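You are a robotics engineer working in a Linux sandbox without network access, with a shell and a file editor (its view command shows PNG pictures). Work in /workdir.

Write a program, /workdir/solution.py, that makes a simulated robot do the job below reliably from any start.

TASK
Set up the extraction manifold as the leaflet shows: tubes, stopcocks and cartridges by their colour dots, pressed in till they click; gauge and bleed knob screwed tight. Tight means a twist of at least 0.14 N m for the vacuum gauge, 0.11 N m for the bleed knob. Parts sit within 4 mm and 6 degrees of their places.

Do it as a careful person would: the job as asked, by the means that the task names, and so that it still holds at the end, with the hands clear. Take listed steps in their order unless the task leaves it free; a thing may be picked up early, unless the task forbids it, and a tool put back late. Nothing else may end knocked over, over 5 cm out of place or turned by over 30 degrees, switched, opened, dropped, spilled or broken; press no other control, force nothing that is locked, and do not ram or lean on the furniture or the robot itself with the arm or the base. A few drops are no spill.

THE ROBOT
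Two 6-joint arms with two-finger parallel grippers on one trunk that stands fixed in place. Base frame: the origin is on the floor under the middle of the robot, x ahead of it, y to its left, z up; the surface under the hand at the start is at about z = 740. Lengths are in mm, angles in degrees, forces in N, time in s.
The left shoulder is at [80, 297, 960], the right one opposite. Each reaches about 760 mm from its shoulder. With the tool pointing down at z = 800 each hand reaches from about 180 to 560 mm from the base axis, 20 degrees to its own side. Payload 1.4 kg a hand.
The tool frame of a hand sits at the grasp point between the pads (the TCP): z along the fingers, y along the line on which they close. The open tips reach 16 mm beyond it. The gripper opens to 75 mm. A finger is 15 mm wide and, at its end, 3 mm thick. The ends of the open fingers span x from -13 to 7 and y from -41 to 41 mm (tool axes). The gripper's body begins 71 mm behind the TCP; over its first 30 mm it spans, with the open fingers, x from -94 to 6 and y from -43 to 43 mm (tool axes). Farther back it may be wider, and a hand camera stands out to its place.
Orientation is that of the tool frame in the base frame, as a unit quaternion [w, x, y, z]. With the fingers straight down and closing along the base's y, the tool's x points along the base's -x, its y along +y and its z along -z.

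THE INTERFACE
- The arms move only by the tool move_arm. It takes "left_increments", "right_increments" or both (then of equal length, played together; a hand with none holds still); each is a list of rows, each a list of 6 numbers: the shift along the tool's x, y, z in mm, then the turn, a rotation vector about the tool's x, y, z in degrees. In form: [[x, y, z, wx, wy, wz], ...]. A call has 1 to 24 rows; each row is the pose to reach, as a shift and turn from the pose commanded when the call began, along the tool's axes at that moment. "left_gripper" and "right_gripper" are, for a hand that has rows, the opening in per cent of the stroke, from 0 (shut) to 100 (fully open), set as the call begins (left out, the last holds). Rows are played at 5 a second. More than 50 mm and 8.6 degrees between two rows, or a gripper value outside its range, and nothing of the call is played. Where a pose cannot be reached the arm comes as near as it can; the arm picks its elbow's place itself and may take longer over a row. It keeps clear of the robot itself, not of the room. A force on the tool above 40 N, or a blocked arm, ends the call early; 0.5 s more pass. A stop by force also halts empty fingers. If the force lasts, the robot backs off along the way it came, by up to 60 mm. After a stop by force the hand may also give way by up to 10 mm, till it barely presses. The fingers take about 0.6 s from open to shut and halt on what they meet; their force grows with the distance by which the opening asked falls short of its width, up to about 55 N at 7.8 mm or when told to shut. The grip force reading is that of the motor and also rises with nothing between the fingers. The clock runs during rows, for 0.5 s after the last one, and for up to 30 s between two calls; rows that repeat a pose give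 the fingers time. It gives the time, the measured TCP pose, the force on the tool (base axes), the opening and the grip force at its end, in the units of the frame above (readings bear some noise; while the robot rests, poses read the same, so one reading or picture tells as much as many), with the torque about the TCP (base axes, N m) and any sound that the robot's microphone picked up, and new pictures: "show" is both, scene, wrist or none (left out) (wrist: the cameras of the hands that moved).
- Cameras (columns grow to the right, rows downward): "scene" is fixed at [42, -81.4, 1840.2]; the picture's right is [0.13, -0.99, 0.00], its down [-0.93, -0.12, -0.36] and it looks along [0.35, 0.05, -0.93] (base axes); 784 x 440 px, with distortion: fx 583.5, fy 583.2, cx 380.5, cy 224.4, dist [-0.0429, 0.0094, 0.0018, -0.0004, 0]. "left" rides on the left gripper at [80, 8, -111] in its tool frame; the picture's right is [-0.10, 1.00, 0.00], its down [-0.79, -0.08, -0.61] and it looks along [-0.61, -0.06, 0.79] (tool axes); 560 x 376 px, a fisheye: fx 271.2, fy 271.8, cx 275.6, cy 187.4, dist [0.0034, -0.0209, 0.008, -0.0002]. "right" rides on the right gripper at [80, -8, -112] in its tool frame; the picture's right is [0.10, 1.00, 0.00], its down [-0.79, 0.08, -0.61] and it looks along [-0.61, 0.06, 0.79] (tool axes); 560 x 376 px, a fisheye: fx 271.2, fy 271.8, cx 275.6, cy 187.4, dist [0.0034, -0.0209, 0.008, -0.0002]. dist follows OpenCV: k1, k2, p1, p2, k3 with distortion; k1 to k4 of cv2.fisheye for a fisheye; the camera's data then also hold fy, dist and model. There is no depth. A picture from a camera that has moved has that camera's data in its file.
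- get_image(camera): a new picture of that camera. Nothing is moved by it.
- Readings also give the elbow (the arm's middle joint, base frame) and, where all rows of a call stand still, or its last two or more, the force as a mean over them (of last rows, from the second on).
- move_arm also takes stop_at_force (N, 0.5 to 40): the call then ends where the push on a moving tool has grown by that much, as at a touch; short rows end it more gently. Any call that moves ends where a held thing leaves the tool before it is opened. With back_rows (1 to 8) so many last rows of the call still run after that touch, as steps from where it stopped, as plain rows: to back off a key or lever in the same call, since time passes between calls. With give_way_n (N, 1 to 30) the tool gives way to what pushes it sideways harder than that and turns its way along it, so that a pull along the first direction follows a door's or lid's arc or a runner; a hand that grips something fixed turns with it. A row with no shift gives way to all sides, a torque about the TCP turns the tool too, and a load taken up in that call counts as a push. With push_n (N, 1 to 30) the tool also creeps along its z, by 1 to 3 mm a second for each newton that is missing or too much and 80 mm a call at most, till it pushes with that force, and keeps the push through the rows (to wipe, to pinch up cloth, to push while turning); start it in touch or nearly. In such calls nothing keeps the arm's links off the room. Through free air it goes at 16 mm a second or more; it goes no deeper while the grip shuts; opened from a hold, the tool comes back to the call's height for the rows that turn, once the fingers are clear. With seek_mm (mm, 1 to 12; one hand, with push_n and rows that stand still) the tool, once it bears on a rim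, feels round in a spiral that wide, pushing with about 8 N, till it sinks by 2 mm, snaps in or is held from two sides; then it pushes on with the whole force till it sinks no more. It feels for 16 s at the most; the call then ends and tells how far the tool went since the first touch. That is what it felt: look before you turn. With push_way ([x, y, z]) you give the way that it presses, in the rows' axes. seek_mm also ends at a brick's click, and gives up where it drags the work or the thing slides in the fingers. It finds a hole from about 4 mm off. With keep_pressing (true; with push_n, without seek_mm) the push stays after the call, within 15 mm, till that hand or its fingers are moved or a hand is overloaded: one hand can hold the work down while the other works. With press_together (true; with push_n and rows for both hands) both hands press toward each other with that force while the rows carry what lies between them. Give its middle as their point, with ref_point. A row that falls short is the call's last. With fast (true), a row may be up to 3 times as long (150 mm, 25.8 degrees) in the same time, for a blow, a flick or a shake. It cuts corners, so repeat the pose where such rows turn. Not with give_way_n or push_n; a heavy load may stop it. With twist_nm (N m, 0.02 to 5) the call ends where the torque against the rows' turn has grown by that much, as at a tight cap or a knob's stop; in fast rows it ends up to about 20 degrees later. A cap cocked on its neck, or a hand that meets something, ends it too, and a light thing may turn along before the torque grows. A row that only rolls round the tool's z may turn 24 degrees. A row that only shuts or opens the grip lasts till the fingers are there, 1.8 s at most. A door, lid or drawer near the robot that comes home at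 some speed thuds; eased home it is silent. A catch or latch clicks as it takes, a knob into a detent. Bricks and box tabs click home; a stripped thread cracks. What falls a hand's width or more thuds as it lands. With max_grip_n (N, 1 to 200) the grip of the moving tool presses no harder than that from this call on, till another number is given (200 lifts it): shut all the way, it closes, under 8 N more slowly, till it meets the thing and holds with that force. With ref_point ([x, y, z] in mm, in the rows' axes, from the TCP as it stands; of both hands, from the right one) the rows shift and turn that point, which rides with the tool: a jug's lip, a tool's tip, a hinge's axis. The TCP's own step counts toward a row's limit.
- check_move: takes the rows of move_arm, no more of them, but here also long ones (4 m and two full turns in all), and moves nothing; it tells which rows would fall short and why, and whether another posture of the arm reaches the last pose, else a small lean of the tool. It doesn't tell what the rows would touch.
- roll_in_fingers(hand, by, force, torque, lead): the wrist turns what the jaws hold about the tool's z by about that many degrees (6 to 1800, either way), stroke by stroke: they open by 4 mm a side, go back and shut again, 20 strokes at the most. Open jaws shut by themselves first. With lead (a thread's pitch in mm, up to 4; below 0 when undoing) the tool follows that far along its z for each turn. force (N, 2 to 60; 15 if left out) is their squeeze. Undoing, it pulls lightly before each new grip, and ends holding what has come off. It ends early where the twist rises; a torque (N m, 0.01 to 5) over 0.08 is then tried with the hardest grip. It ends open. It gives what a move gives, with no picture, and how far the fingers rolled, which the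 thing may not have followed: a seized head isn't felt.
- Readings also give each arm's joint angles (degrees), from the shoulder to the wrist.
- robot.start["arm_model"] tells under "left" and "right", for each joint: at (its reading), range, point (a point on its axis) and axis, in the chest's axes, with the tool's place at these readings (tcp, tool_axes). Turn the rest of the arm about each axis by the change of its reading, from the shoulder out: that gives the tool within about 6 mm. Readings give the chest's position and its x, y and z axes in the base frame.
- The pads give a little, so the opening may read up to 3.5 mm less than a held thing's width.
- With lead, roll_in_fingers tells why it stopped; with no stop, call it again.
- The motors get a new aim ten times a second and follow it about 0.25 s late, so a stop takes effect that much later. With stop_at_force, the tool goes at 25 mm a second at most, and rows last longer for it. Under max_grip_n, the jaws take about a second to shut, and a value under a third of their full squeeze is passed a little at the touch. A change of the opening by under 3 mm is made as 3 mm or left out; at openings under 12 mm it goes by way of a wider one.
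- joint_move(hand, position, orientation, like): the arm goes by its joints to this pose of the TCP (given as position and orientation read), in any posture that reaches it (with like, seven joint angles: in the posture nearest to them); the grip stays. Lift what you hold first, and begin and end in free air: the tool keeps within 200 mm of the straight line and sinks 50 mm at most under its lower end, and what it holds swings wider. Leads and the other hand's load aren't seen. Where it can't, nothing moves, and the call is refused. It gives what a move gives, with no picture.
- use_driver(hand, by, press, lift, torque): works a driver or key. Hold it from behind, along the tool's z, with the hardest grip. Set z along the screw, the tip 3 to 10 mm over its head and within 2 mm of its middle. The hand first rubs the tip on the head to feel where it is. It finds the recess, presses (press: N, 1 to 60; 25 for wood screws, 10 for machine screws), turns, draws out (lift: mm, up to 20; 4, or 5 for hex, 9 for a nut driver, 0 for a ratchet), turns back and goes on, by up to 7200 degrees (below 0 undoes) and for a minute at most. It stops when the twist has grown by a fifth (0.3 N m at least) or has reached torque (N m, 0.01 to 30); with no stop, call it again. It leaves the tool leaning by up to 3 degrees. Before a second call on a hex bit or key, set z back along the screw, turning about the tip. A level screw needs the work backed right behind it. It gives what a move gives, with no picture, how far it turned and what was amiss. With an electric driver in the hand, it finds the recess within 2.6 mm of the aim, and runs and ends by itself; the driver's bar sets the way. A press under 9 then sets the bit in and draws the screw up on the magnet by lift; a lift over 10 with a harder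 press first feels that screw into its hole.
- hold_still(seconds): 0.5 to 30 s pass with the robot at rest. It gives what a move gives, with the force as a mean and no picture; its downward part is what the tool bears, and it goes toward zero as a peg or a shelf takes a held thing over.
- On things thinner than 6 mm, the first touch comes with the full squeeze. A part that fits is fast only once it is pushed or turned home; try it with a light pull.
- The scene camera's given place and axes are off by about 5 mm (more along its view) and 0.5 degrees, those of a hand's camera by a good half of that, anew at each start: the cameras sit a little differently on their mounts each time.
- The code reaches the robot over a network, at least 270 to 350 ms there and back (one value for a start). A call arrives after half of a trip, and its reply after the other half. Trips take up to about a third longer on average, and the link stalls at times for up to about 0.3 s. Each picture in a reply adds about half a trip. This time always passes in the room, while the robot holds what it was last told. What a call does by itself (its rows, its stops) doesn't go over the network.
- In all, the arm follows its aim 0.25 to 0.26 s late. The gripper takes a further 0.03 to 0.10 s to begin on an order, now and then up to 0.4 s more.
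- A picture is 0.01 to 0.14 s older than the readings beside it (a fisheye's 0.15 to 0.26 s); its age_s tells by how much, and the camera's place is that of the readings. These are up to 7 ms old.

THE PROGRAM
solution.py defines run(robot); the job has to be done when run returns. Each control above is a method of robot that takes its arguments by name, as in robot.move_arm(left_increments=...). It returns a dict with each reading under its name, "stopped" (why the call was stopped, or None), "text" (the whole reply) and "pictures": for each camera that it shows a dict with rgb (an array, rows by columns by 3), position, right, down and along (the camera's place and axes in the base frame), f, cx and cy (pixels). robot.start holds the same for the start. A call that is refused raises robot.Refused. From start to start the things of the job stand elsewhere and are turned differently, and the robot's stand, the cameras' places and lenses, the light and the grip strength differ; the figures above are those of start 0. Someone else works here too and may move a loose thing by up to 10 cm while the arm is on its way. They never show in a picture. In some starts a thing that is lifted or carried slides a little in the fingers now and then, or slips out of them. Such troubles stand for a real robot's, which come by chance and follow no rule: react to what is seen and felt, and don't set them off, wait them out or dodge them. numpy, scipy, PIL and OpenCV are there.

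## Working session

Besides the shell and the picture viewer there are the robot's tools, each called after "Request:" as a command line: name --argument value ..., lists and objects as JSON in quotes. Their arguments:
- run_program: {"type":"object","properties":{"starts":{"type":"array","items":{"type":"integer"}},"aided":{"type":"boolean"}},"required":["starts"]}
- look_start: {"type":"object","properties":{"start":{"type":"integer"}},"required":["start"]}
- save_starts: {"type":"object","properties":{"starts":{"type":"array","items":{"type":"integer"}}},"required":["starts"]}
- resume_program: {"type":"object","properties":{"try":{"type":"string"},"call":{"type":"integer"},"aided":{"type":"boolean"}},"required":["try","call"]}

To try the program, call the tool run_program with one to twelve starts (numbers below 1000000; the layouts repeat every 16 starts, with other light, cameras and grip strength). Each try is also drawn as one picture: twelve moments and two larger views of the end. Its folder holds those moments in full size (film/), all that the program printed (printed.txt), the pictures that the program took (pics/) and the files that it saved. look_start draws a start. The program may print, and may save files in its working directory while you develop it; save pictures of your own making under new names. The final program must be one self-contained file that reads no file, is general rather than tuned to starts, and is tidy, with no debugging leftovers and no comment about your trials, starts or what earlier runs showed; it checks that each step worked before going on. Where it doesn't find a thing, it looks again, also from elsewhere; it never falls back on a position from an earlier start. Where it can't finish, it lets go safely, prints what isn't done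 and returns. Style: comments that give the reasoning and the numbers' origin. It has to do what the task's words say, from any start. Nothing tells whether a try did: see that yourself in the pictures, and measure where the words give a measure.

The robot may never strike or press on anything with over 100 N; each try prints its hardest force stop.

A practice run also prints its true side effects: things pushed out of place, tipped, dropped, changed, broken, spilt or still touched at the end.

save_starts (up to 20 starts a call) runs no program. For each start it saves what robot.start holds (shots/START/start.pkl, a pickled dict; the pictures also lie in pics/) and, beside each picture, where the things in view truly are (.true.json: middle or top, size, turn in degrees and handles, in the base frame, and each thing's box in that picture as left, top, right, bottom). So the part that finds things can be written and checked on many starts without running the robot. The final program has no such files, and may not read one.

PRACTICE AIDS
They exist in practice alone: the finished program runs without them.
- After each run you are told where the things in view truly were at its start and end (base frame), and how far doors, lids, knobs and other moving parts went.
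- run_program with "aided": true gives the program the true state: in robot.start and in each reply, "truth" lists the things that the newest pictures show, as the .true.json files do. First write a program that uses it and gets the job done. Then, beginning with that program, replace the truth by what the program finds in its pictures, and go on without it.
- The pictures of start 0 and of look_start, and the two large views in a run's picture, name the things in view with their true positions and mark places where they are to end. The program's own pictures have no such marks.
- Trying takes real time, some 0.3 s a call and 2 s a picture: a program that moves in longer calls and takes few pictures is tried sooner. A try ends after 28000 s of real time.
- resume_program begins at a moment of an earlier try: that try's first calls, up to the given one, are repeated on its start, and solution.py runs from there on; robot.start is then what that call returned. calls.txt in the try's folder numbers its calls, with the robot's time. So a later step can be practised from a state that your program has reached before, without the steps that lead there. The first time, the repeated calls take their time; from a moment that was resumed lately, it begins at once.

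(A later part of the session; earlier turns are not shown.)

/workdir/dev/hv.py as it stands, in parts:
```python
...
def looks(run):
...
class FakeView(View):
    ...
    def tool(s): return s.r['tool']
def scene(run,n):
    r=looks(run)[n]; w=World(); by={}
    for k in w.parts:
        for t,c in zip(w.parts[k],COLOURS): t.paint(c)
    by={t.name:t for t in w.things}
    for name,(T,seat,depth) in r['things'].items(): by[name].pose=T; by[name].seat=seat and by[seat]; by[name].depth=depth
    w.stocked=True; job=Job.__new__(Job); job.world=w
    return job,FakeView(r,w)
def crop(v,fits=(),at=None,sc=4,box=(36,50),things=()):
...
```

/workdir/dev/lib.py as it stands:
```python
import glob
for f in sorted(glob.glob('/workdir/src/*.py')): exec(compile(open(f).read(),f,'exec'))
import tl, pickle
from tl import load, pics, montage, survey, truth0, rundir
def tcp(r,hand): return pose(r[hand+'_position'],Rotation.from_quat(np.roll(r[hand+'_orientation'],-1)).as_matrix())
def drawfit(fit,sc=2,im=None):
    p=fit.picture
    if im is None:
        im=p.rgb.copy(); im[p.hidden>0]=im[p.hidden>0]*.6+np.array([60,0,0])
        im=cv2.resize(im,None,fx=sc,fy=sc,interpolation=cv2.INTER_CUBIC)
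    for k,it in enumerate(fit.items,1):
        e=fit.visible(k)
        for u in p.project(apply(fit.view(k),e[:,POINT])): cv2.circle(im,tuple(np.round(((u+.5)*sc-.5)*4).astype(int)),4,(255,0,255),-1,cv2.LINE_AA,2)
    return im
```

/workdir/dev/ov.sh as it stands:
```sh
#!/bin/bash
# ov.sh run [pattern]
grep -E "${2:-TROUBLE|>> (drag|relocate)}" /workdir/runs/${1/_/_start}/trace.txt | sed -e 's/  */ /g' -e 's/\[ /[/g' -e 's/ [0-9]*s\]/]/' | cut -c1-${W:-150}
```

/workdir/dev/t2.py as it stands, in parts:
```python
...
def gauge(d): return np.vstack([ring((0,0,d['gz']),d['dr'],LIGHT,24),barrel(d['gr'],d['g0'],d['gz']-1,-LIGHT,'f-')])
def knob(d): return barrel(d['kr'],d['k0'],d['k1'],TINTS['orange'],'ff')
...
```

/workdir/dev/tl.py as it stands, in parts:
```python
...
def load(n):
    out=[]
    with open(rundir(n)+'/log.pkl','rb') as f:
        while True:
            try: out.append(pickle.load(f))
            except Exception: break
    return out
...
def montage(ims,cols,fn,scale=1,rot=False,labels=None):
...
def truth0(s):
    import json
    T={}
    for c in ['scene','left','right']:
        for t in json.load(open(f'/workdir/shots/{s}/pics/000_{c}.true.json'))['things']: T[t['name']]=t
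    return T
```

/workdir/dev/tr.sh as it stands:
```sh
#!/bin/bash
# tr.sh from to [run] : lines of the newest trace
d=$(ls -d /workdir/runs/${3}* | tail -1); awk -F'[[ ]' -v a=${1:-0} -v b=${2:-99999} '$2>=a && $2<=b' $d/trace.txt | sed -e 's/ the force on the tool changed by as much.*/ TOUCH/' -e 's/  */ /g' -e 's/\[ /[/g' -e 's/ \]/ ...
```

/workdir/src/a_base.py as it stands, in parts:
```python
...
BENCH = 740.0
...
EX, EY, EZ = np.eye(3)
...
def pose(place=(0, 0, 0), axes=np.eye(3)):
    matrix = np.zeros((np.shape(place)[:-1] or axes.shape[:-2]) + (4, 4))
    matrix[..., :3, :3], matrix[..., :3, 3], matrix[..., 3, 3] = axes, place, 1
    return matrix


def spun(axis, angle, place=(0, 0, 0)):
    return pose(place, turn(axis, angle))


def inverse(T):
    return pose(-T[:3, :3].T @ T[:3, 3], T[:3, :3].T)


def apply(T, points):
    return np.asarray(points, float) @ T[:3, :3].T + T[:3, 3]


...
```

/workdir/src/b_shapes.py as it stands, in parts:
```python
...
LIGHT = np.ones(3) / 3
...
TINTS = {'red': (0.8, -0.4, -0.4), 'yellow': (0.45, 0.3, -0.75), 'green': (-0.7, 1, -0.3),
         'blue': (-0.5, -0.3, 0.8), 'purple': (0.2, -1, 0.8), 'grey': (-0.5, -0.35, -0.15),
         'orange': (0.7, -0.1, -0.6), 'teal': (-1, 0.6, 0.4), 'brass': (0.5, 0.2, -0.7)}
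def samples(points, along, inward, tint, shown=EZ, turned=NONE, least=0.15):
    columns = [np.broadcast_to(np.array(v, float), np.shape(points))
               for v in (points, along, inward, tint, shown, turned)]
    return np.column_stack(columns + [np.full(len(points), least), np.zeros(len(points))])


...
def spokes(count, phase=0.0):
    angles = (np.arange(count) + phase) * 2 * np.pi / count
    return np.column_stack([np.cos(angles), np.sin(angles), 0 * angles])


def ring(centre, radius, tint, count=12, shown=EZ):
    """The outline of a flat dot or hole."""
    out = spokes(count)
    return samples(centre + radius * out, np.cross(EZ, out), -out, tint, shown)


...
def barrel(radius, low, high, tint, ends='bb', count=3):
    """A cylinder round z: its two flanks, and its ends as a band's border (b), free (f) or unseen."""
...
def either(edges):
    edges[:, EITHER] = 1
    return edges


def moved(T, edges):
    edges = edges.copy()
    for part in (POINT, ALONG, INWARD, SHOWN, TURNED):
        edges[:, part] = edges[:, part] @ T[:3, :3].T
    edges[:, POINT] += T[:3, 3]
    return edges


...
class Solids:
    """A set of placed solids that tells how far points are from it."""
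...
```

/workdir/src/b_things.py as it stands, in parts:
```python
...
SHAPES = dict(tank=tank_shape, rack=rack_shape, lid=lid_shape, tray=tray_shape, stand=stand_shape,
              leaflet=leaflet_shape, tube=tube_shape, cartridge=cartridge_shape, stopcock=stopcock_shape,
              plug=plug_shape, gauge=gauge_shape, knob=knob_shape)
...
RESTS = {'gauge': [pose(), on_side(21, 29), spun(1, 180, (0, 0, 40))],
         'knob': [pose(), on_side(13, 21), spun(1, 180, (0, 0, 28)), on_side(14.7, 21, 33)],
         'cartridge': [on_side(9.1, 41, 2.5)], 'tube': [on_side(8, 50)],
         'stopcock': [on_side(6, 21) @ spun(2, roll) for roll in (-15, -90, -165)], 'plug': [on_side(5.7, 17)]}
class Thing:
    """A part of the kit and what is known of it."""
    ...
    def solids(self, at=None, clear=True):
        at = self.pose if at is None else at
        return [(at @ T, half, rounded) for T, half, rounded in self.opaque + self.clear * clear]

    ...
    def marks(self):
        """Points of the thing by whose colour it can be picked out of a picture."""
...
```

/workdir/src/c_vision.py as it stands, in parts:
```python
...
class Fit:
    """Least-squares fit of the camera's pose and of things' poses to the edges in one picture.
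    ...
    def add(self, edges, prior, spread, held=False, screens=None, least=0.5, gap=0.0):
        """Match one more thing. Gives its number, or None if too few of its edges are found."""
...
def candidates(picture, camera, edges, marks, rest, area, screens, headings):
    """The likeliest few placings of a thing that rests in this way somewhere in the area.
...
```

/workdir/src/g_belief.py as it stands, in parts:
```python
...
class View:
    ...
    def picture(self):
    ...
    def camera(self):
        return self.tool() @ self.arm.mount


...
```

View /workdir/v/b.png

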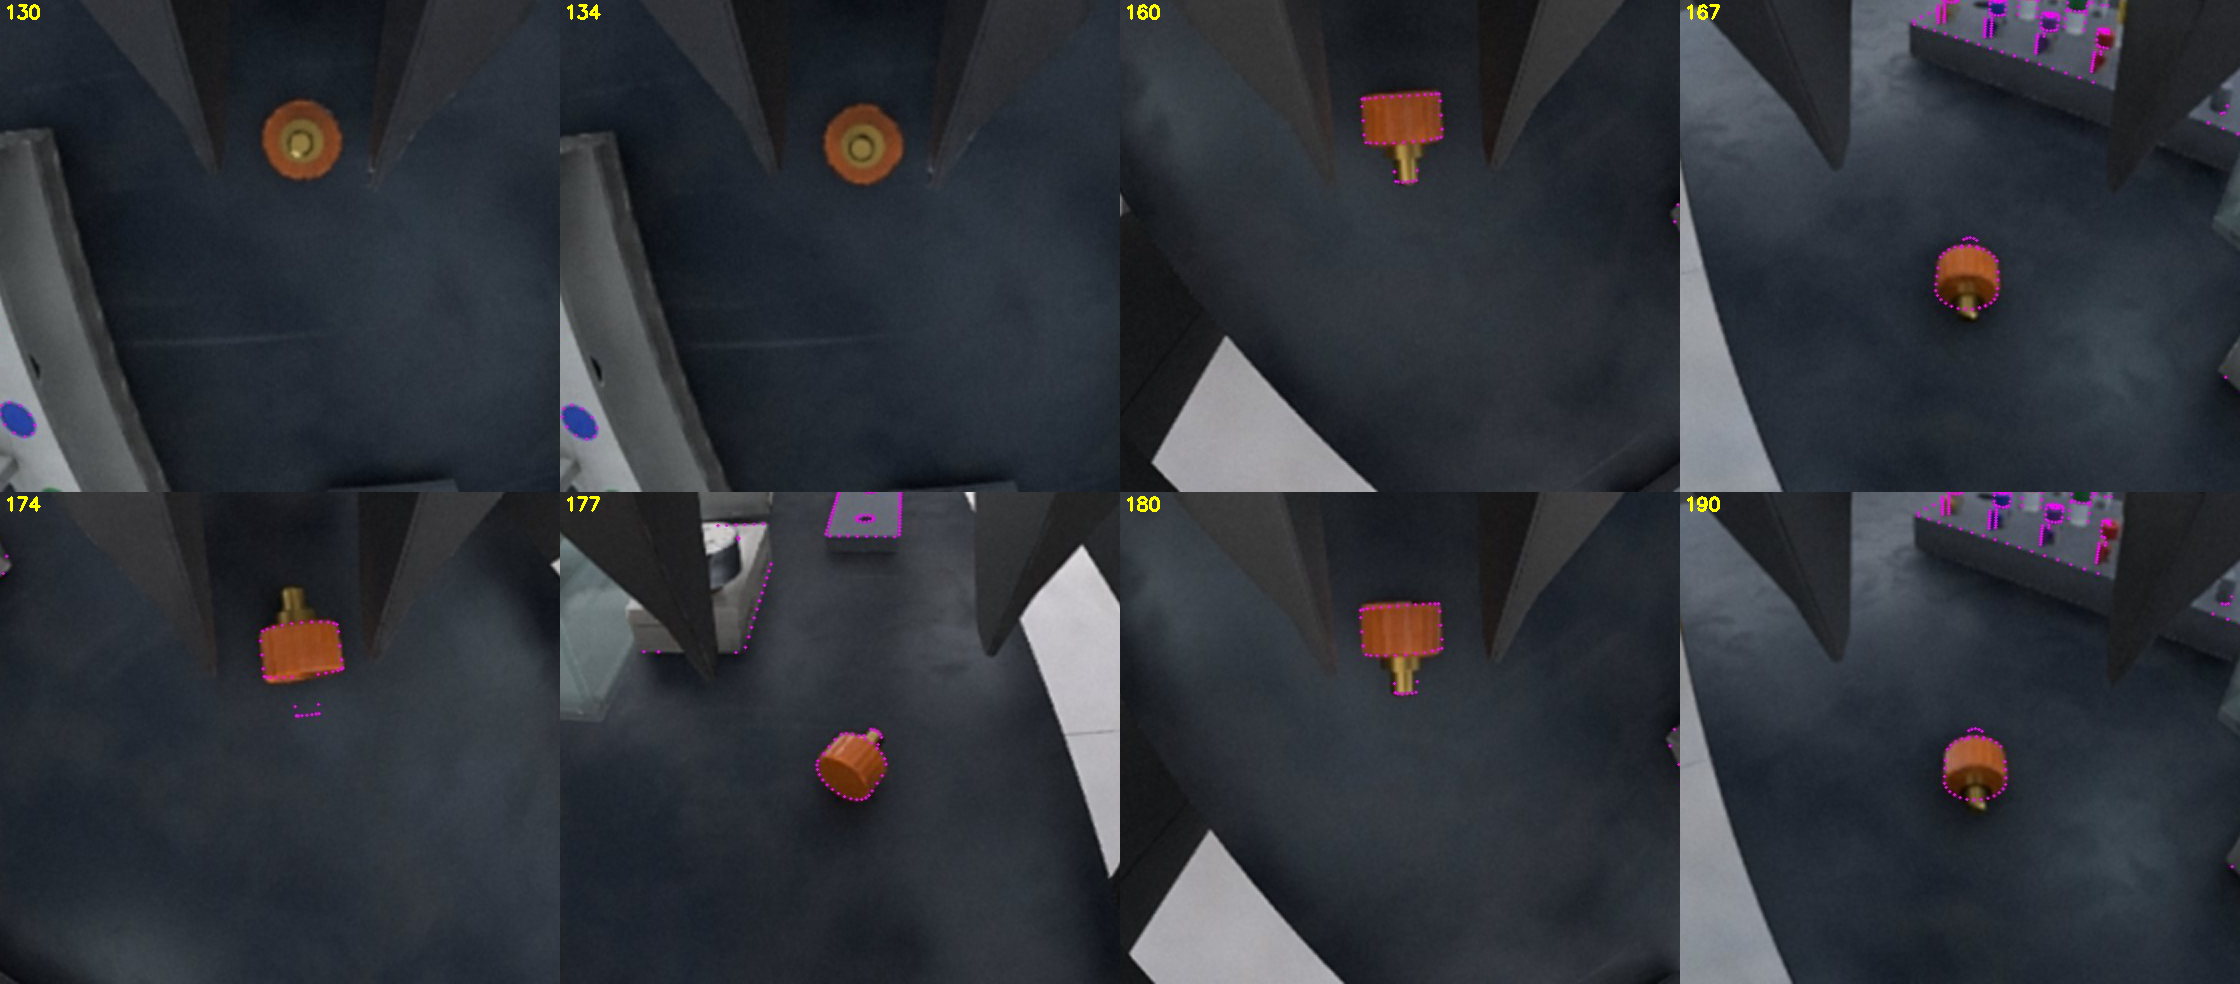

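View /workdir/v/a.png

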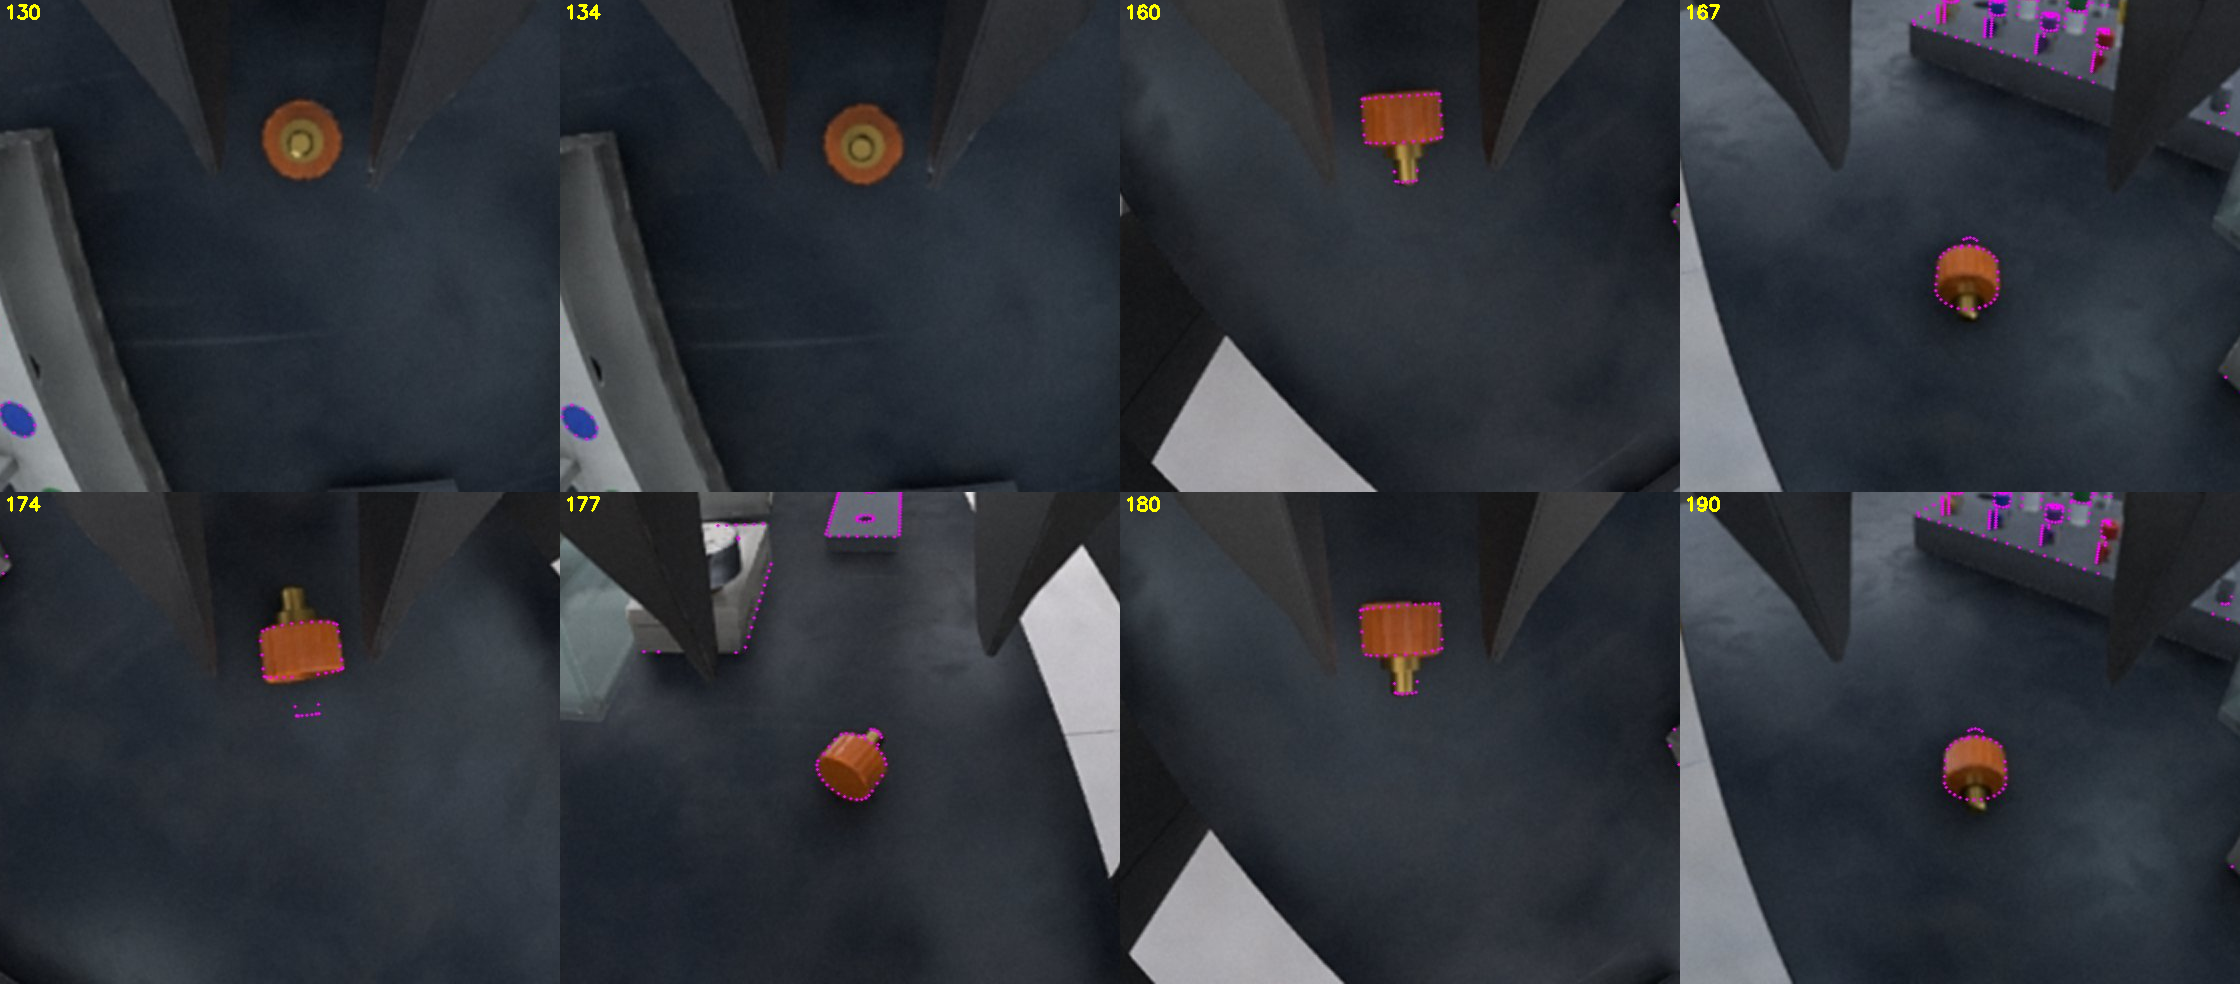

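```bash
cd /workdir/dev; cat tl.py dry.py; ls ../runs | sed 's/_start.*//' | uniq -c | tr '\n' ' '; ls *.pkl | head -30 | tr '\n' ' '
```

```text
import pickle, glob, sys, os
from kin import *
np.set_printoptions(precision=2,suppress=True,linewidth=200)
def rundir(n):
    return sorted(glob.glob(f'/workdir/runs/{int(n):03d}_*'))[0]
def load(n):
    out=[]
    with open(rundir(n)+'/log.pkl','rb') as f:
        while True:
            try: out.append(pickle.load(f))
            except Exception: break
    return out
def pics(n):
    """list of (call, cam, pic, last readings, truth)"""
    res=[]; last=None
    for i,name,kw,o in load(n):
        if name=='note' or not isinstance(o,dict): continue
        if 'left_position' in o: last=o
        for c,p in o.get('pictures',{}).items():
            p=dict(p); p['rgb']=cv2.imdecode(np.frombuffer(p['rgb'],np.uint8),1)
            res.append((i,c,p,last,o.get('truth')))
    return res
def montage(ims,cols,fn,scale=1,rot=False,labels=None):
    out=[]
    for k,im in enumerate(ims):
        im=np.ascontiguousarray(im[::-1,::-1] if rot else im)
        if im.ndim==2: im=np.dstack([im]*3)
        if scale!=1: im=cv2.resize(im,None,fx=scale,fy=scale,interpolation=cv2.INTER_CUBIC if scale>1 else cv2.INTER_AREA)
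        im=im.copy()
        if labels: cv2.putText(im,str(labels[k]),(4,16),0,0.55,(255,255,0),2)
        out.append(im)
    h=max(i.shape[0] for i in out); w=max(i.shape[1] for i in out)
    out=[np.pad(i,((0,h-i.shape[0]),(0,w-i.shape[1]),(0,0))) for i in out]
    while len(out)%cols: out.append(np.zeros_like(out[0]))
    cv2.imwrite('/workdir/v/'+fn+'.png',np.vstack([np.hstack(out[i:i+cols]) for i in range(0,len(out),cols)])[:,:,::-1])
def rundir(n):
    if isinstance(n,str): return sorted(glob.glob(f'/workdir/runs/{n}'))[0]
    return sorted(glob.glob(f'/workdir/runs/{int(n):03d}_*'))[0]
def survey(s): return f'00[56]_start{s}'
def truth0(s):
    import json
    T={}
    for c in ['scene','left','right']:
        for t in json.load(open(f'/workdir/shots/{s}/pics/000_{c}.true.json'))['things']: T[t['name']]=t
    return T
# offline dry run of the planner with a fake robot
from t10 import full
from lib import *
import sys,time,copy,traceback
np.set_printoptions(precision=0,suppress=True)
def world_of(s):
    o=full(s); w=World()
    for a,b in zip(w.things,o.things):
        a.paint(b.colour); a.pose=b.pose.copy()
        if b.seat is not None: a.seat=w.tray; a.depth=770-a.pose[2,3]
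    if s==15: w.stand.pose=pose((0,-60,0))@w.stand.pose
    w.stocked=True; w.mark_borders(); return w
class FA(Arm):
    def __init__(s,hand,belief):
        s.hand,s.belief=hand,belief; s.load=s.hold=s.grasp=None; s.refuge=0; s.heard=''; s.gap=75; s.joints=PARKED.astype(float); s.read=s.aim=links(hand,s.joints)[6]; s.torque=np.zeros(3); s.n=0; s.rows=0
        s.mount=pose((80,0,-111))
    def play(s,rows,opening=None,**o):
        s.aim=s.read=s.aim@from_row(np.array(rows[-1],float)); s.joints=posture(s.hand,s.read); s.n+=1; s.rows+=len(rows)
        if leeway(s.joints).min()<-1: OUT.append(f'LIMIT{leeway(s.joints).min():.0f}')
        if opening is not None: s.gap=opening or WIDTH[0]
        s.heard+='snap'; return True
    def view(s): return None
    def press(s,f): s.heard+='snap'
WIDTH=[0]; OUT=[]
class Dry(Job):
    def __init__(s,n):
        s.world=world_of(n); s.belief=Belief(s.world); s.arms={h:FA(h,s.belief) for h in HANDS}; s.reasons={}
    def survey(s): pass
    def match(s,*a): return None,s.world.things
    def confirm(s,*a): pass
    def click_home(s,arm,site,trusting): arm.line(raised(arm.place(),-3)); arm.load.done=True; return True
    def seize(s,arm,site,n):
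        t=site.table; WIDTH[0]=t.width[n]; s.c=site.best(arm.hand,t.key[n])[0]
        OUT.append(f"{site.thing.kind[:3]}:{arm.hand[0]}{t.lean[n]:.0f}"+(f"t{t.tilt[n]:.0f}" if t.tilt[n] else '')+(f"h{t.height[n]:.0f}" if site.thing.kind in('cartridge','gauge','knob') else ''))
        Job.seize(s,arm,site,n)
    def put(s,arm,site):
        c=site.spin_for(arm.hand,arm.hold,arm.span)[0]+s.c
        OUT[-1]+=(f"({c:.0f})" if c>14 else '')+('' if site.seat in(s.world.tank,s.world.lid) or (site.seat is s.world.rack and abs(site.local[0,3]-PORTS[site.thing.colour])<1) else '>'+(site.seat.kind if site.seat else f'bench{site.at[:2,3]}^{site.at[2,2]:.0f}'))
        Job.put(s,arm,site)
    def lower(s,arm,T,step): arm.line(raised(T,4) if arm.load else T,step)
    def screw(s,t):
        w=s.world; hole=pose((*VALVE_HOLES[t.kind],BLOCK_TOP-THREADS[t.kind][1]))
        h,f,a=best_stroke(Site(w,t,w.tank,hole)); OUT.append(f'screw:{h[0]}{a}@{np.degrees(np.arcsin(-f[2,0])):.0f}'); t.done=True; t.pose=w.tank.pose@hole
    def relocate(s,t,sites=()): t.astray=False
    def attempt(s,step,things):
        r=Job.attempt(s,step,things); OUT.append('|'); return r
_bd=best_drag
def best_drag(w,site):
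    r=_bd(w,site); OUT.append('drag:'+(f"{r[0][0]}{'hook' if r[2] else 'pinch'}x{r[1][0,3]:.0f}L{np.degrees(np.arcsin(-r[1][2,0])):.0f}t{np.degrees(np.arcsin(r[1][2,1])):.0f}{r[3][:2]}" if r else 'NONE')); return r
import lib; lib.best_drag=best_drag
_ti=Trouble.__init__
def ti(s,m): OUT.append(f'!{m}!'); Exception.__init__(s,m)
Trouble.__init__=ti
if __name__=='__main__':
  for n in map(int,sys.argv[1:]):
    OUT.clear(); t0=time.time(); j=Dry(n)
    try: j.assemble(); j.finish()
    except Exception: traceback.print_exc()
    print(n,' '.join(OUT)[:1500],f"[{time.time()-t0:.0f}s {sum(a.n for a in j.arms.values())} calls {sum(a.rows for a in j.arms.values())} rows]",flush=True)
      1 002       1 003       1 004       8 005       8 006       1 007       1 008       1 010       1 011       1 012       1 013       1 014       1 015       1 016       1 017       1 018       1 019       1 020       1 021       2 022       8 023 ba1.pkl bodyrows.pkl cams4.pkl full0.pkl full1.pkl full10.pkl full11.pkl full12.pkl full13.pkl full14.pkl full15.pkl full2.pkl full3.pkl full4.pkl full5.pkl full6.pkl full7.pkl full8.pkl full9.pkl lay0.pkl lay1.pkl lay10.pkl lay11.pkl lay12.pkl lay13.pkl lay14.pkl lay15.pkl lay2.pkl lay3.pkl lay4.pkl 
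```

```bash
cd /workdir/dev; cat > t40.py <<'E'
from hv import *
# raw zoomed crops of the gauge / knob
cases=[('023_start6',52,(251,-368,761)),('023_start6',56,(251,-368,761)),('023_start5',84,(462,-30,761)),('023_start5',89,(462,-30,761)),('023_start2',61,(533,-275,765)),('023_start15',61,None),('023_start5',63,None),('023_start3',63,None),('023_start2',66,(533,-275,765)),('023_start12',69,None)]
A=[];L=[]
for run,n,at in cases:
    job,v=scene(run,n)
    at=apply(job.world.gauge.pose,(0,0,22)) if at is None else np.array(at,float)
    A.append(crop(v,(),apply(inverse(v.tool()),at),sc=3,box=(55,55))); L.append(f'{run[9:]}:{n}')
montage(A,5,'a',labels=L)
E
python t40.py
```

```text
(no output)
```

View /workdir/v/a.png

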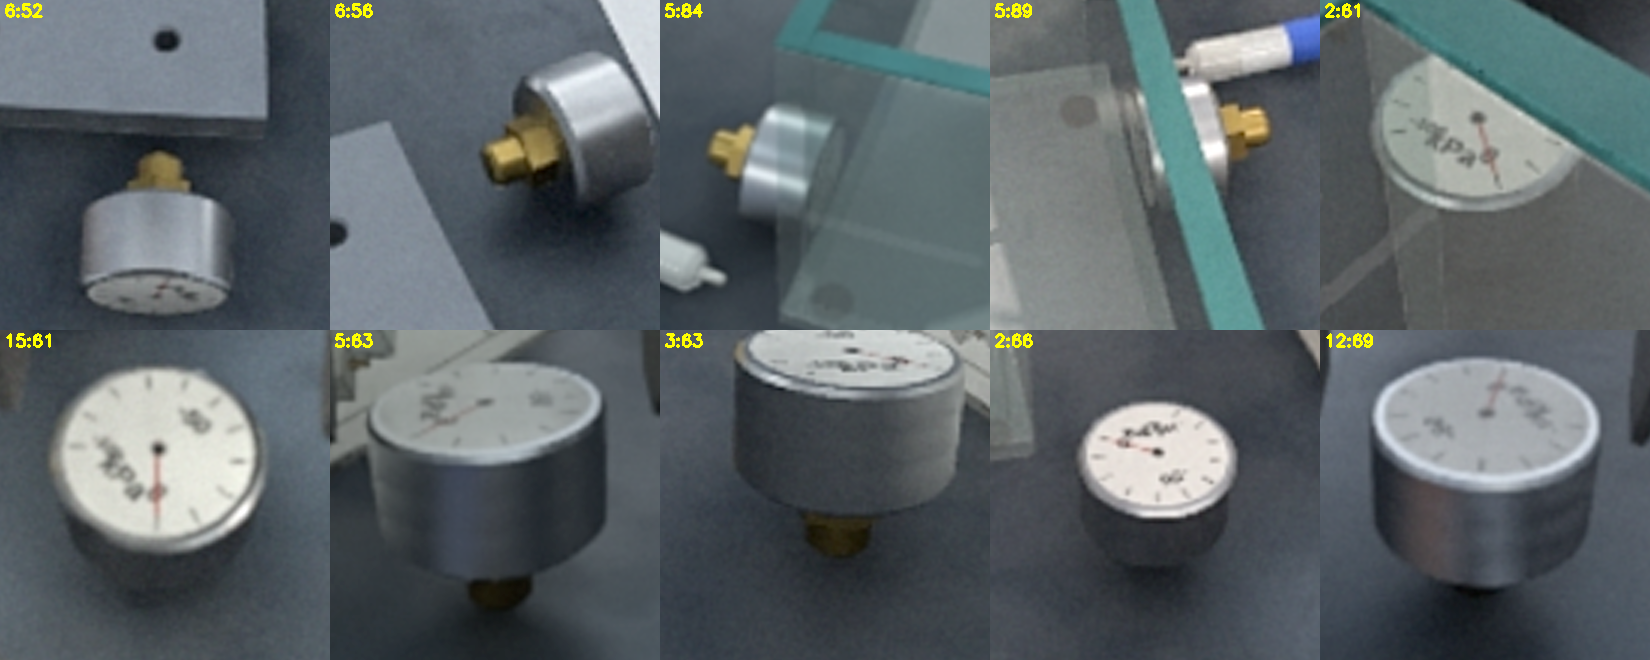

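```bash
cd /workdir/dev; cp -r ../src ../src_023; export OMP_NUM_THREADS=1; cat > t41.py <<'E'
from hv import *
import sys
def K(rh=12.6,zl=14,zt=28,rs=3,rc=6.5,zc=11,z0=0):
    return [barrel(rh, zl, zt, TINTS['orange'], 'ff'), barrel(rs, z0, zc, TINTS['brass'], 'f-', 3), barrel(rc,zc,zl,TINTS['brass'],'--',1), ring((0, 0, zc), rc, (-1, 0.7, 0.3), 14, -EZ)]
def G(rb=21,zl=18,zt=39.6,rr=20.7,zr=39.6,rs=6,zs=10,rx=8,z0=0):
    return [ring((0, 0, zr), rr, LIGHT, 28), either(barrel(rb, zl, zt, LIGHT, 'ff')), barrel(rs, z0, zs, TINTS['brass'], 'f-', 2), barrel(rx, zs, zl, TINTS['brass'], '--', 2)]
def lying(kind,x,y,h): return spun(2,h,(x,y,BENCH))@RESTS[kind][1]
def cases(kind):
    out=[]
    if kind=='knob': L=[('023_start12',n,None) for n in (61,128,130,132,136,160,177,180,182)]+[('023_start2',55,None),('023_start2',148,None)]+[(r,n,None) for r in ('023_start15','023_start3','022_start0','022_start13','023_start8') for n,l in looks(r).items() if n>48 and 'knob' in l['things'] and not l['things']['knob'][1] and np.linalg.norm(l['tool'][:3,3]-l['things']['knob'][0][:3,3])<75][:14]
    else: L=[(r,n,None) for r,n in (('023_start15',61),('023_start5',61),('023_start5',63),('023_start5',70),('023_start3',63),('023_start2',66),('023_start12',69),('023_start12',57))]+[('023_start6',n,'l') for n in (52,56)]
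    for run,n,k in L:
        job,v=scene(run,n); t=getattr(job.world,kind); T=t.pose
        if k=='l':
            tr=[t for n_,t in truth0(6).items() if 'gauge' in n_][0]
            T=LY
        out.append((run,n,v.picture(),v.tool(),v.arm.mount,T))
    return out
def ev(C,groups,verbose=False):
    e=np.vstack(groups); tot=[]
    for run,n,p,tool,mount,T in C:
        fit=Fit(p,tool,mount,[.1]*3+[.01]*3); o=pose(T[:3,3])
        fit.add(moved(inverse(o)@T,e),o,[3,3,1,.7,.7,5],least=0)
        m=fit.last.get('misses',np.zeros(0)); n_=fit.last['count']/max(fit.last['share'],1e-6)
        tot.append(np.exp(-.5*(m/.7)**2).sum()/max(n_,1))
        if verbose: print(f"{run[9:]}:{n} {fit.last['count']}/{fit.last['share']*100:.0f}",end='  ')
    if verbose: print()
    return np.mean(tot)
if __name__=='__main__':
    kind=sys.argv[1]
    if kind=='gauge':
        job,v=scene('023_start6',52); print([t for n_,t in truth0(6).items() if 'gauge' in n_])
        c=candidates(v.picture(),v.camera(),job.world.gauge.edges,job.world.gauge.marks(),RESTS['gauge'][1],((200,300),(-420,-320)),Solids([]),range(0,360,9)); LY=c[0]@RESTS['gauge'][1]; print(LY)
    C=cases(kind); F=K if kind=='knob' else G
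    import inspect as I
    P={k:v.default for k,v in I.signature(F).parameters.items()}
    print('old',ev(C,SHAPES[kind]()[0],True)); best=ev(C,F(**P),True)
    for step in (1,.5,.25):
        for k in P:
            if (kind,k) in (('knob','zt'),): continue
            for d in (step,-step):
                Q={**P,k:P[k]+d}; s=ev(C,F(**Q))
                if s>best+.001: best,P=s,Q; break
        print(P,best,flush=True)
    ev(C,F(**P),True)
E
(time python t41.py knob) > o1.txt 2>&1 & (time python t41.py gauge) > o2.txt 2>&1; wait; cat o1.txt o2.txt
```

```text
12:61 40/77  12:128 44/83  12:130 27/51  12:132 42/79  12:136 27/54  12:160 21/55  12:177 37/100  12:180 24/62  12:182 30/77  2:55 26/84  2:148 24/86  15:263 32/84  15:265 31/82  3:157 32/84  3:159 37/97  0:125 30/83  0:127 29/81  13:134 32/86  13:136 33/89  8:119 40/75  8:121 38/72  8:144 15/42  8:156 10/28  8:161 24/63  8:173 11/31  
old 0.6564719343162208
12:61 48/81  12:128 41/71  12:130 34/60  12:132 46/78  12:136 37/66  12:160 27/61  12:177 38/88  12:180 29/64  12:182 32/71  2:55 26/70  2:148 24/69  15:263 29/66  15:265 31/70  3:157 34/77  3:159 30/68  0:125 28/67  0:127 25/60  13:134 26/60  13:136 30/70  8:119 33/56  8:121 33/56  8:144 16/38  8:156 6/14  8:161 26/59  8:173 4/10  
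{'rh': 12.6, 'zl': 13, 'zt': 28, 'rs': 4, 'rc': 7.5, 'zc': 11, 'z0': 0} 0.5945472856092828
{'rh': 13.1, 'zl': 13.5, 'zt': 28, 'rs': 4, 'rc': 7.5, 'zc': 11, 'z0': 0} 0.6118644090772922
{'rh': 13.1, 'zl': 13.5, 'zt': 28, 'rs': 4, 'rc': 7.5, 'zc': 11, 'z0': 0} 0.6118644090772922
12:61 43/74  12:128 41/69  12:130 40/68  12:132 43/73  12:136 33/59  12:160 30/68  12:177 38/88  12:180 35/78  12:182 40/89  2:55 27/73  2:148 24/71  15:263 35/80  15:265 32/73  3:157 32/73  3:159 37/84  0:125 30/71  0:127 29/69  13:134 34/79  13:136 34/79  8:119 34/58  8:121 34/58  8:144 23/55  8:156 14/33  8:161 32/73  8:173 13/31  

real	0m7.774s
user	0m7.246s
sys	0m0.505s
[]
[[  -0.     0.2   -1.   250.5]
 [  -0.    -1.    -0.2 -369.9]
 [  -1.     0.     0.   761. ]
 [   0.     0.     0.     1. ]]
Traceback (most recent call last):
  File "/workdir/dev/t41.py", line 34, in <module>
    C=cases(kind); F=K if kind=='knob' else G
  File "/workdir/dev/t41.py", line 15, in cases
    tr=[t for n_,t in truth0(6).items() if 'gauge' in n_][0]
       ~~~~~~~~~~~~~~~~~~~~~~~~~~~~~~~~~~~~~~~~~~~~~~~~~~^^^
IndexError: list index out of range

real	0m1.276s
user	0m0.984s
sys	0m0.283s
```

```bash
cd /workdir/dev; export OMP_NUM_THREADS=1; sed -i "/tr=\[t for/d" t41.py; python t41.py gauge | tail -7; cat > t42.py <<'E'
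from t41 import *
A=[];L=[]
for run,n in [('023_start12',k) for k in (130,136,160,180)]+[('023_start8',k) for k in (119,144,156,161,173)]+[('022_start0',127)]:
    job,v=scene(run,n); T=job.world.knob.pose; o=pose(T[:3,3])
    fit=Fit(v.picture(),v.tool(),v.arm.mount,[.1]*3+[.01]*3); fit.add(moved(inverse(o)@T,np.vstack(K(13.1,13.5,28,4,7.5,11))),o,[3,3,1,.7,.7,5],least=0)
    A.append(crop(v,[fit],apply(inverse(v.tool())@T,(0,0,16)),sc=5,box=(33,33))); L.append(f'{run[9:]}:{n}')
montage(A,5,'a',labels=L)
E
python t42.py
```

```text
15:61 31/44  5:61 50/64  5:63 36/46  5:70 48/64  3:63 19/24  2:66 47/61  12:69 42/54  12:57 52/68  6:52 44/58  6:56 25/48  
old 0.47011812731090397
15:61 31/46  5:61 50/69  5:63 36/50  5:70 48/69  3:63 19/27  2:66 47/66  12:69 42/58  12:57 52/73  6:52 44/62  6:56 19/41  
{'rb': 21, 'zl': 19, 'zt': 39.6, 'rr': 20.7, 'zr': 39.6, 'rs': 5, 'zs': 10, 'rx': 9, 'z0': 0} 0.5027694380642709
{'rb': 21, 'zl': 18.5, 'zt': 39.6, 'rr': 20.7, 'zr': 39.6, 'rs': 5, 'zs': 10, 'rx': 9, 'z0': 0} 0.5052275940222992
{'rb': 20.75, 'zl': 18.75, 'zt': 39.6, 'rr': 20.7, 'zr': 39.6, 'rs': 5.25, 'zs': 10, 'rx': 8.75, 'z0': 0} 0.5194837522426717
15:61 31/46  5:61 47/65  5:63 37/51  5:70 52/74  3:63 19/26  2:66 49/69  12:69 44/61  12:57 51/72  6:52 51/72  6:56 21/46  
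```

View /workdir/v/a.png

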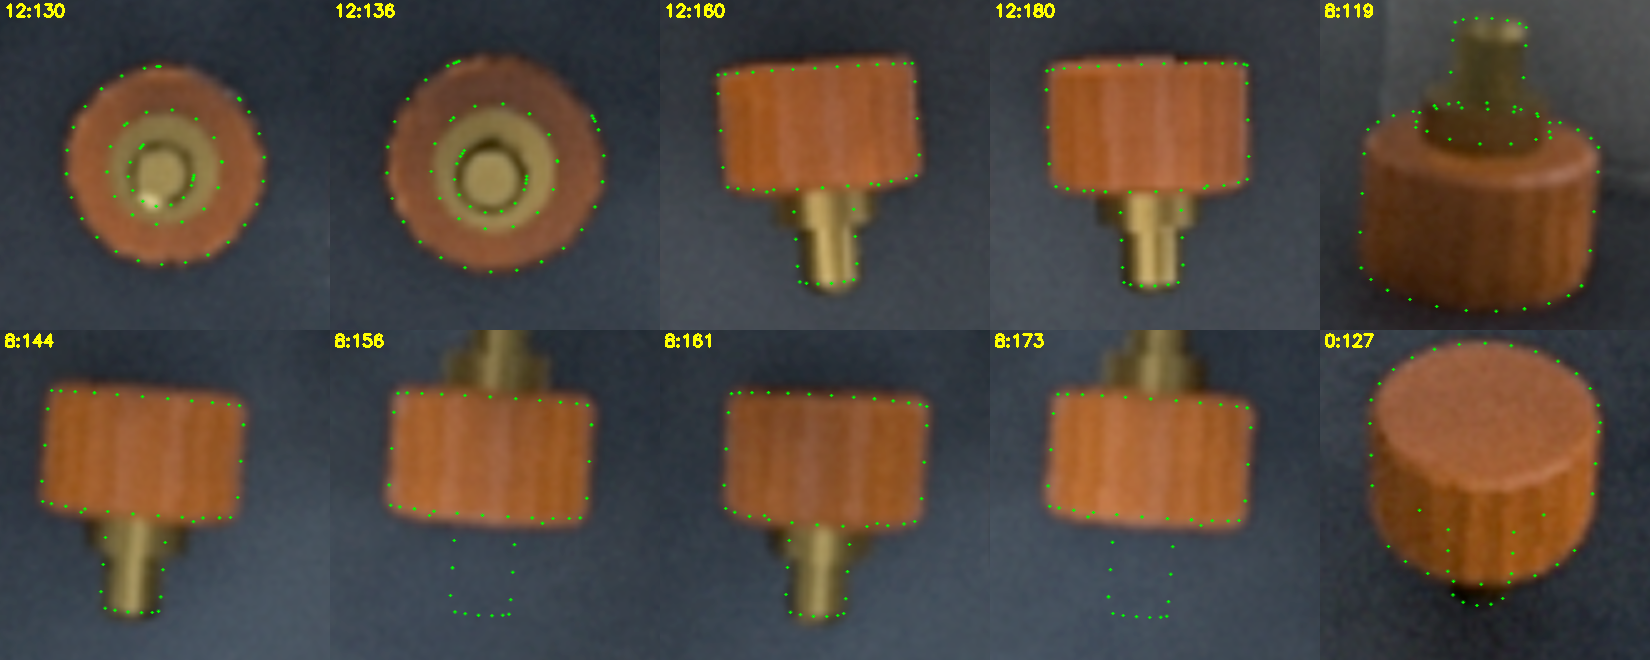

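```bash
cd /workdir/dev; export OMP_NUM_THREADS=1; python - <<'E'
from tl import *
for s in (0,1,4):
    print([(n,t.get('size'),t.get('middle') or t.get('position')) for n,t in truth0(s).items() if 'gauge' in n or 'knob' in n])
E
python - <<'E'
import re
s=open('t41.py').read()
s=s.replace("[3,3,1,.7,.7,5],least=0)","[3,3,1,.7,.7,5],screens=Solids(Thing(KIND).solids(T)),least=0)").replace("kind=sys.argv[1]","kind=KIND=sys.argv[1]")
s=s.replace("rh=12.6,zl=14,zt=28,rs=3,rc=6.5,zc=11,z0=0","rh=12.9,zl=13,zt=28.5,rs=3.8,rc=7,zc=9,z0=0").replace("if (kind,k) in (('knob','zt'),): continue","if k=='z0': continue").replace("'f-', 3)","'f-', 2)")
s=s.replace("either(barrel(rb, zl, zt, LIGHT, 'ff'))","either(barrel(rb, zl, zt, LIGHT, 'f-')), samples(rt*spokes(26)+zt*EZ,np.cross(EZ,spokes(26)),-EZ,LIGHT,spokes(26),EZ,.2)").replace("def G(rb=21,","def G(rt=20.7,rb=21,")
open('t41.py','w').write(s)
E
python t41.py knob > o1.txt 2>&1 & python t41.py gauge > o2.txt 2>&1; wait; sed -n '2p;6,7p' o1.txt; tail -7 o2.txt | sed -n '1,2p;6,7p'
```

```text
[]
[]
[]
old 0.6788894047239887
{'rh': 12.9, 'zl': 13.5, 'zt': 28.5, 'rs': 3.55, 'rc': 7, 'zc': 9.75, 'z0': 0} 0.7232250888079024
12:61 46/84  12:128 40/77  12:130 42/75  12:132 46/84  12:136 35/65  12:160 37/88  12:177 37/100  12:180 40/93  12:182 40/93  2:55 26/100  2:148 24/100  15:263 31/86  15:265 31/82  3:157 34/89  3:159 37/97  0:125 30/83  0:127 29/81  13:134 31/84  13:136 32/86  8:119 34/63  8:121 34/62  8:144 34/85  8:156 20/50  8:161 39/93  8:173 21/52  
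15:61 30/55  5:61 50/76  5:63 36/55  5:70 48/79  3:63 17/25  2:66 47/78  12:69 42/66  12:57 52/85  6:52 44/66  6:56 22/46  
old 0.562038977955126
{'rt': 19.7, 'rb': 21, 'zl': 18.5, 'zt': 39.1, 'rr': 20.45, 'zr': 39.85, 'rs': 5, 'zs': 11.5, 'rx': 9.75, 'z0': 0} 0.5863062894084833
15:61 23/57  5:61 39/75  5:63 32/62  5:70 40/87  3:63 11/22  2:66 37/86  12:69 39/80  12:57 37/82  6:52 34/65  6:56 24/59  
```

```bash
cd /workdir/dev; export OMP_NUM_THREADS=1; cat sub.py; W=330 ./tr.sh 352 354 023_start8; W=330 ./tr.sh 254 257 023_start15; python - <<'E'
from lib import *
for run,n in (('023_start8',354),('023_start15',256)):
    for i,name,kw,o in load(run+'*'):
        if i in (n-1,n): print(run,i,o['left_joint angles'],o['left_position'],o['text'].split('chest axes')[1][55:600])
E
for r in 023_8 023_15; do ./ov.sh $r '>> put (.* )?(stopcock|cartridge|plug)|>> release' | tail -22 | awk '{printf "%s %s %s %s %s | ", $1,$4,$5,$6,$7; if (NR%4==0) print ""}' | sed 's/@lid[^|]*//g'; echo; done; grep -h max_grip_n ../runs/023_start{8,15,3,12,2}/trace.txt | grep -v "max_grip_n': 200" | sed -e 's/.*T \[ *[-0-9]* *[-0-9]* *\([-0-9]*\)\] gap \([0-9]*\).*/\1/' | tr '\n' ' '
```

```text
def sub(f,a,b,c=1):
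    f='/workdir/src/'+f if '/' not in f else f; s=open(f).read(); assert a in s,(f,a); open(f,'w').write(s.replace(a,b,c))
[352 1573s] l 1 d [-1.5 -0.4 0.3] err [-1.5 -0.4 0.3] 0.3 at [528.3 -146. 850.3] F [-2.8 1.3 -0.6] T [-1 1 2] gap 14.3 
[353 1576s] l 1 d [-0.4 -0.3 0.] err [-1.9 -0.7 0.3] 0.3 at [527.9 -146.3 850.3] F [-0.9 0.6 0.8] T [0 -4 1] gap 22.4 {open: 22.0}
[354 1578s] TROUBLE the left arm falls short
[254 1082s] l 23 d [-261.3 -479.1 -36.8] err [0.2 1. -0.7] 0.4 at [240.3 -224.2 918.9] F [-0.5 3. -0.9] T [4 -1 0] gap 75.0 
[255 1083s] l 3 d [-9.1 -5.4 -0.1] err [0.9 0.6 0.1] 0.4 at [231.2 -229.7 918.6] F [-0.5 1.7 -0.5] T [0 1 1] gap 75.0 
[256 1085s] TROUBLE the left arm falls short
[256 1086s] >> seize knob@bench[230.3 -234.9 740.] right lean20 tilt0 h25
[257 1089s] l 7 d [2. 1.1 116.6] err [1.9 -0.7 -3.] 0.3 at [231.7 -231.6 929.9] F [0.8 -0.2 -0.3] T [2 -4 0] gap 42.0 
023_start8 353 [36.5, 67.3, 0.0, 41.3, 22.7, 55.2, -22.6] [536.9, -153.7, 864.9] 
023_start8 354 [36.1, 72.7, 0.0, 15.4, 43.2, 55.1, -22.8] [540.2, -150.7, 930.9] 
023_start15 255 [70.1, 45.6, 0.0, 57.5, 44.2, 77.2, -17.6] [226.0, -230.0, 923.5] 
023_start15 256 [70.3, 50.7, 0.0, 73.0, 23.1, 76.9, -17.5] [224.5, -232.8, 818.1] 
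[454] plug| [467] off [-0.5 -0.6 -1.4] | [477] purple stopcock| [493] off [0.8 0.6 -3.1] | 
[505] blue stopcock| [517] off [-0.6 -1.1 -3.1] | [528] green stopcock| [541] off [-0.8 0.6 -1.3] | 
[553] yellow stopcock| [576] off [-1.8 1.2 -1.3] | [589] red stopcock| [602] off [-1.5 0.6 -0.5] | 
[616] purple cartridge| [631] off [1.8 -3.4 -0.5] | [647] blue cartridge| [690] off [-0.4 -0.6 -1.9] | 
[704] green cartridge| [718] off [-2. 0.7 -1.7] | [729] yellow cartridge| [742] off [-4.3 4.9 -0.2] | 
[753] red cartridge| [764] off [-2.6 2.3 -1.2] | 
[632] plug| [644] off [0.6 -0.1 -1.2] | [655] purple stopcock| [667] off [-0.5 0.9 -1.6] | 
[678] blue stopcock| [691] off [0.2 0.6 0.2] | [705] green stopcock| [719] off [-0.7 -0.2 0.1] | 
[729] yellow stopcock| [742] off [0.3 0.6 -0.3] | [755] red stopcock| [768] off [-2. -0. 1.1] | 
[778] purple cartridge| [790] off [-0.2 -0. 0.7] | [800] blue cartridge| [814] off [-0.9 0.9 0.9] | 
[824] green cartridge| [836] off [-0.5 -0.5 0.6] | [846] yellow cartridge| [870] off [-1.2 0.1 0.6] | 
[883] red cartridge| [907] off [-2.4 3.1 0.6] | 
4 1 1 5 3 2 1 5 6 7 32 30 29 3 2 4 3 6 8 2 1 1 2 6 2 5 5 2 32 26 33 4 3 2 3 6 6 2 2 6 3 6 4 2 2 4 6 -6 3 6 3 -2 2 4 5 4 3 -4 1 3 -2 7 1 2 6 3 23 50 55 3 4 3 3 5 2 4 4 5 4 2 5 5 4 7 5 6 6 3 8 9 3 3 4 3 2 0 2 6 0 1 3 2 3 5 3 4 6 -1 -4 7 2 4 5 6 6 6 4 0 5 4 3 2 5 8 1 5 6 7 1 5 2 2 4 0 7 5 6 5 7 3 0 34 33 30 9 5 1 4 6 6 -2 6 1 3 4 46 42 41 4 0 -1 2 4 5 -1 3 4 5 4 5 1 -1 -1 56 46 54 2 1 5 5 5 5 5 4 6 0 25 31 25 3 3 8 5 7 2 4 5 4 5 18 40 36 32 
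```

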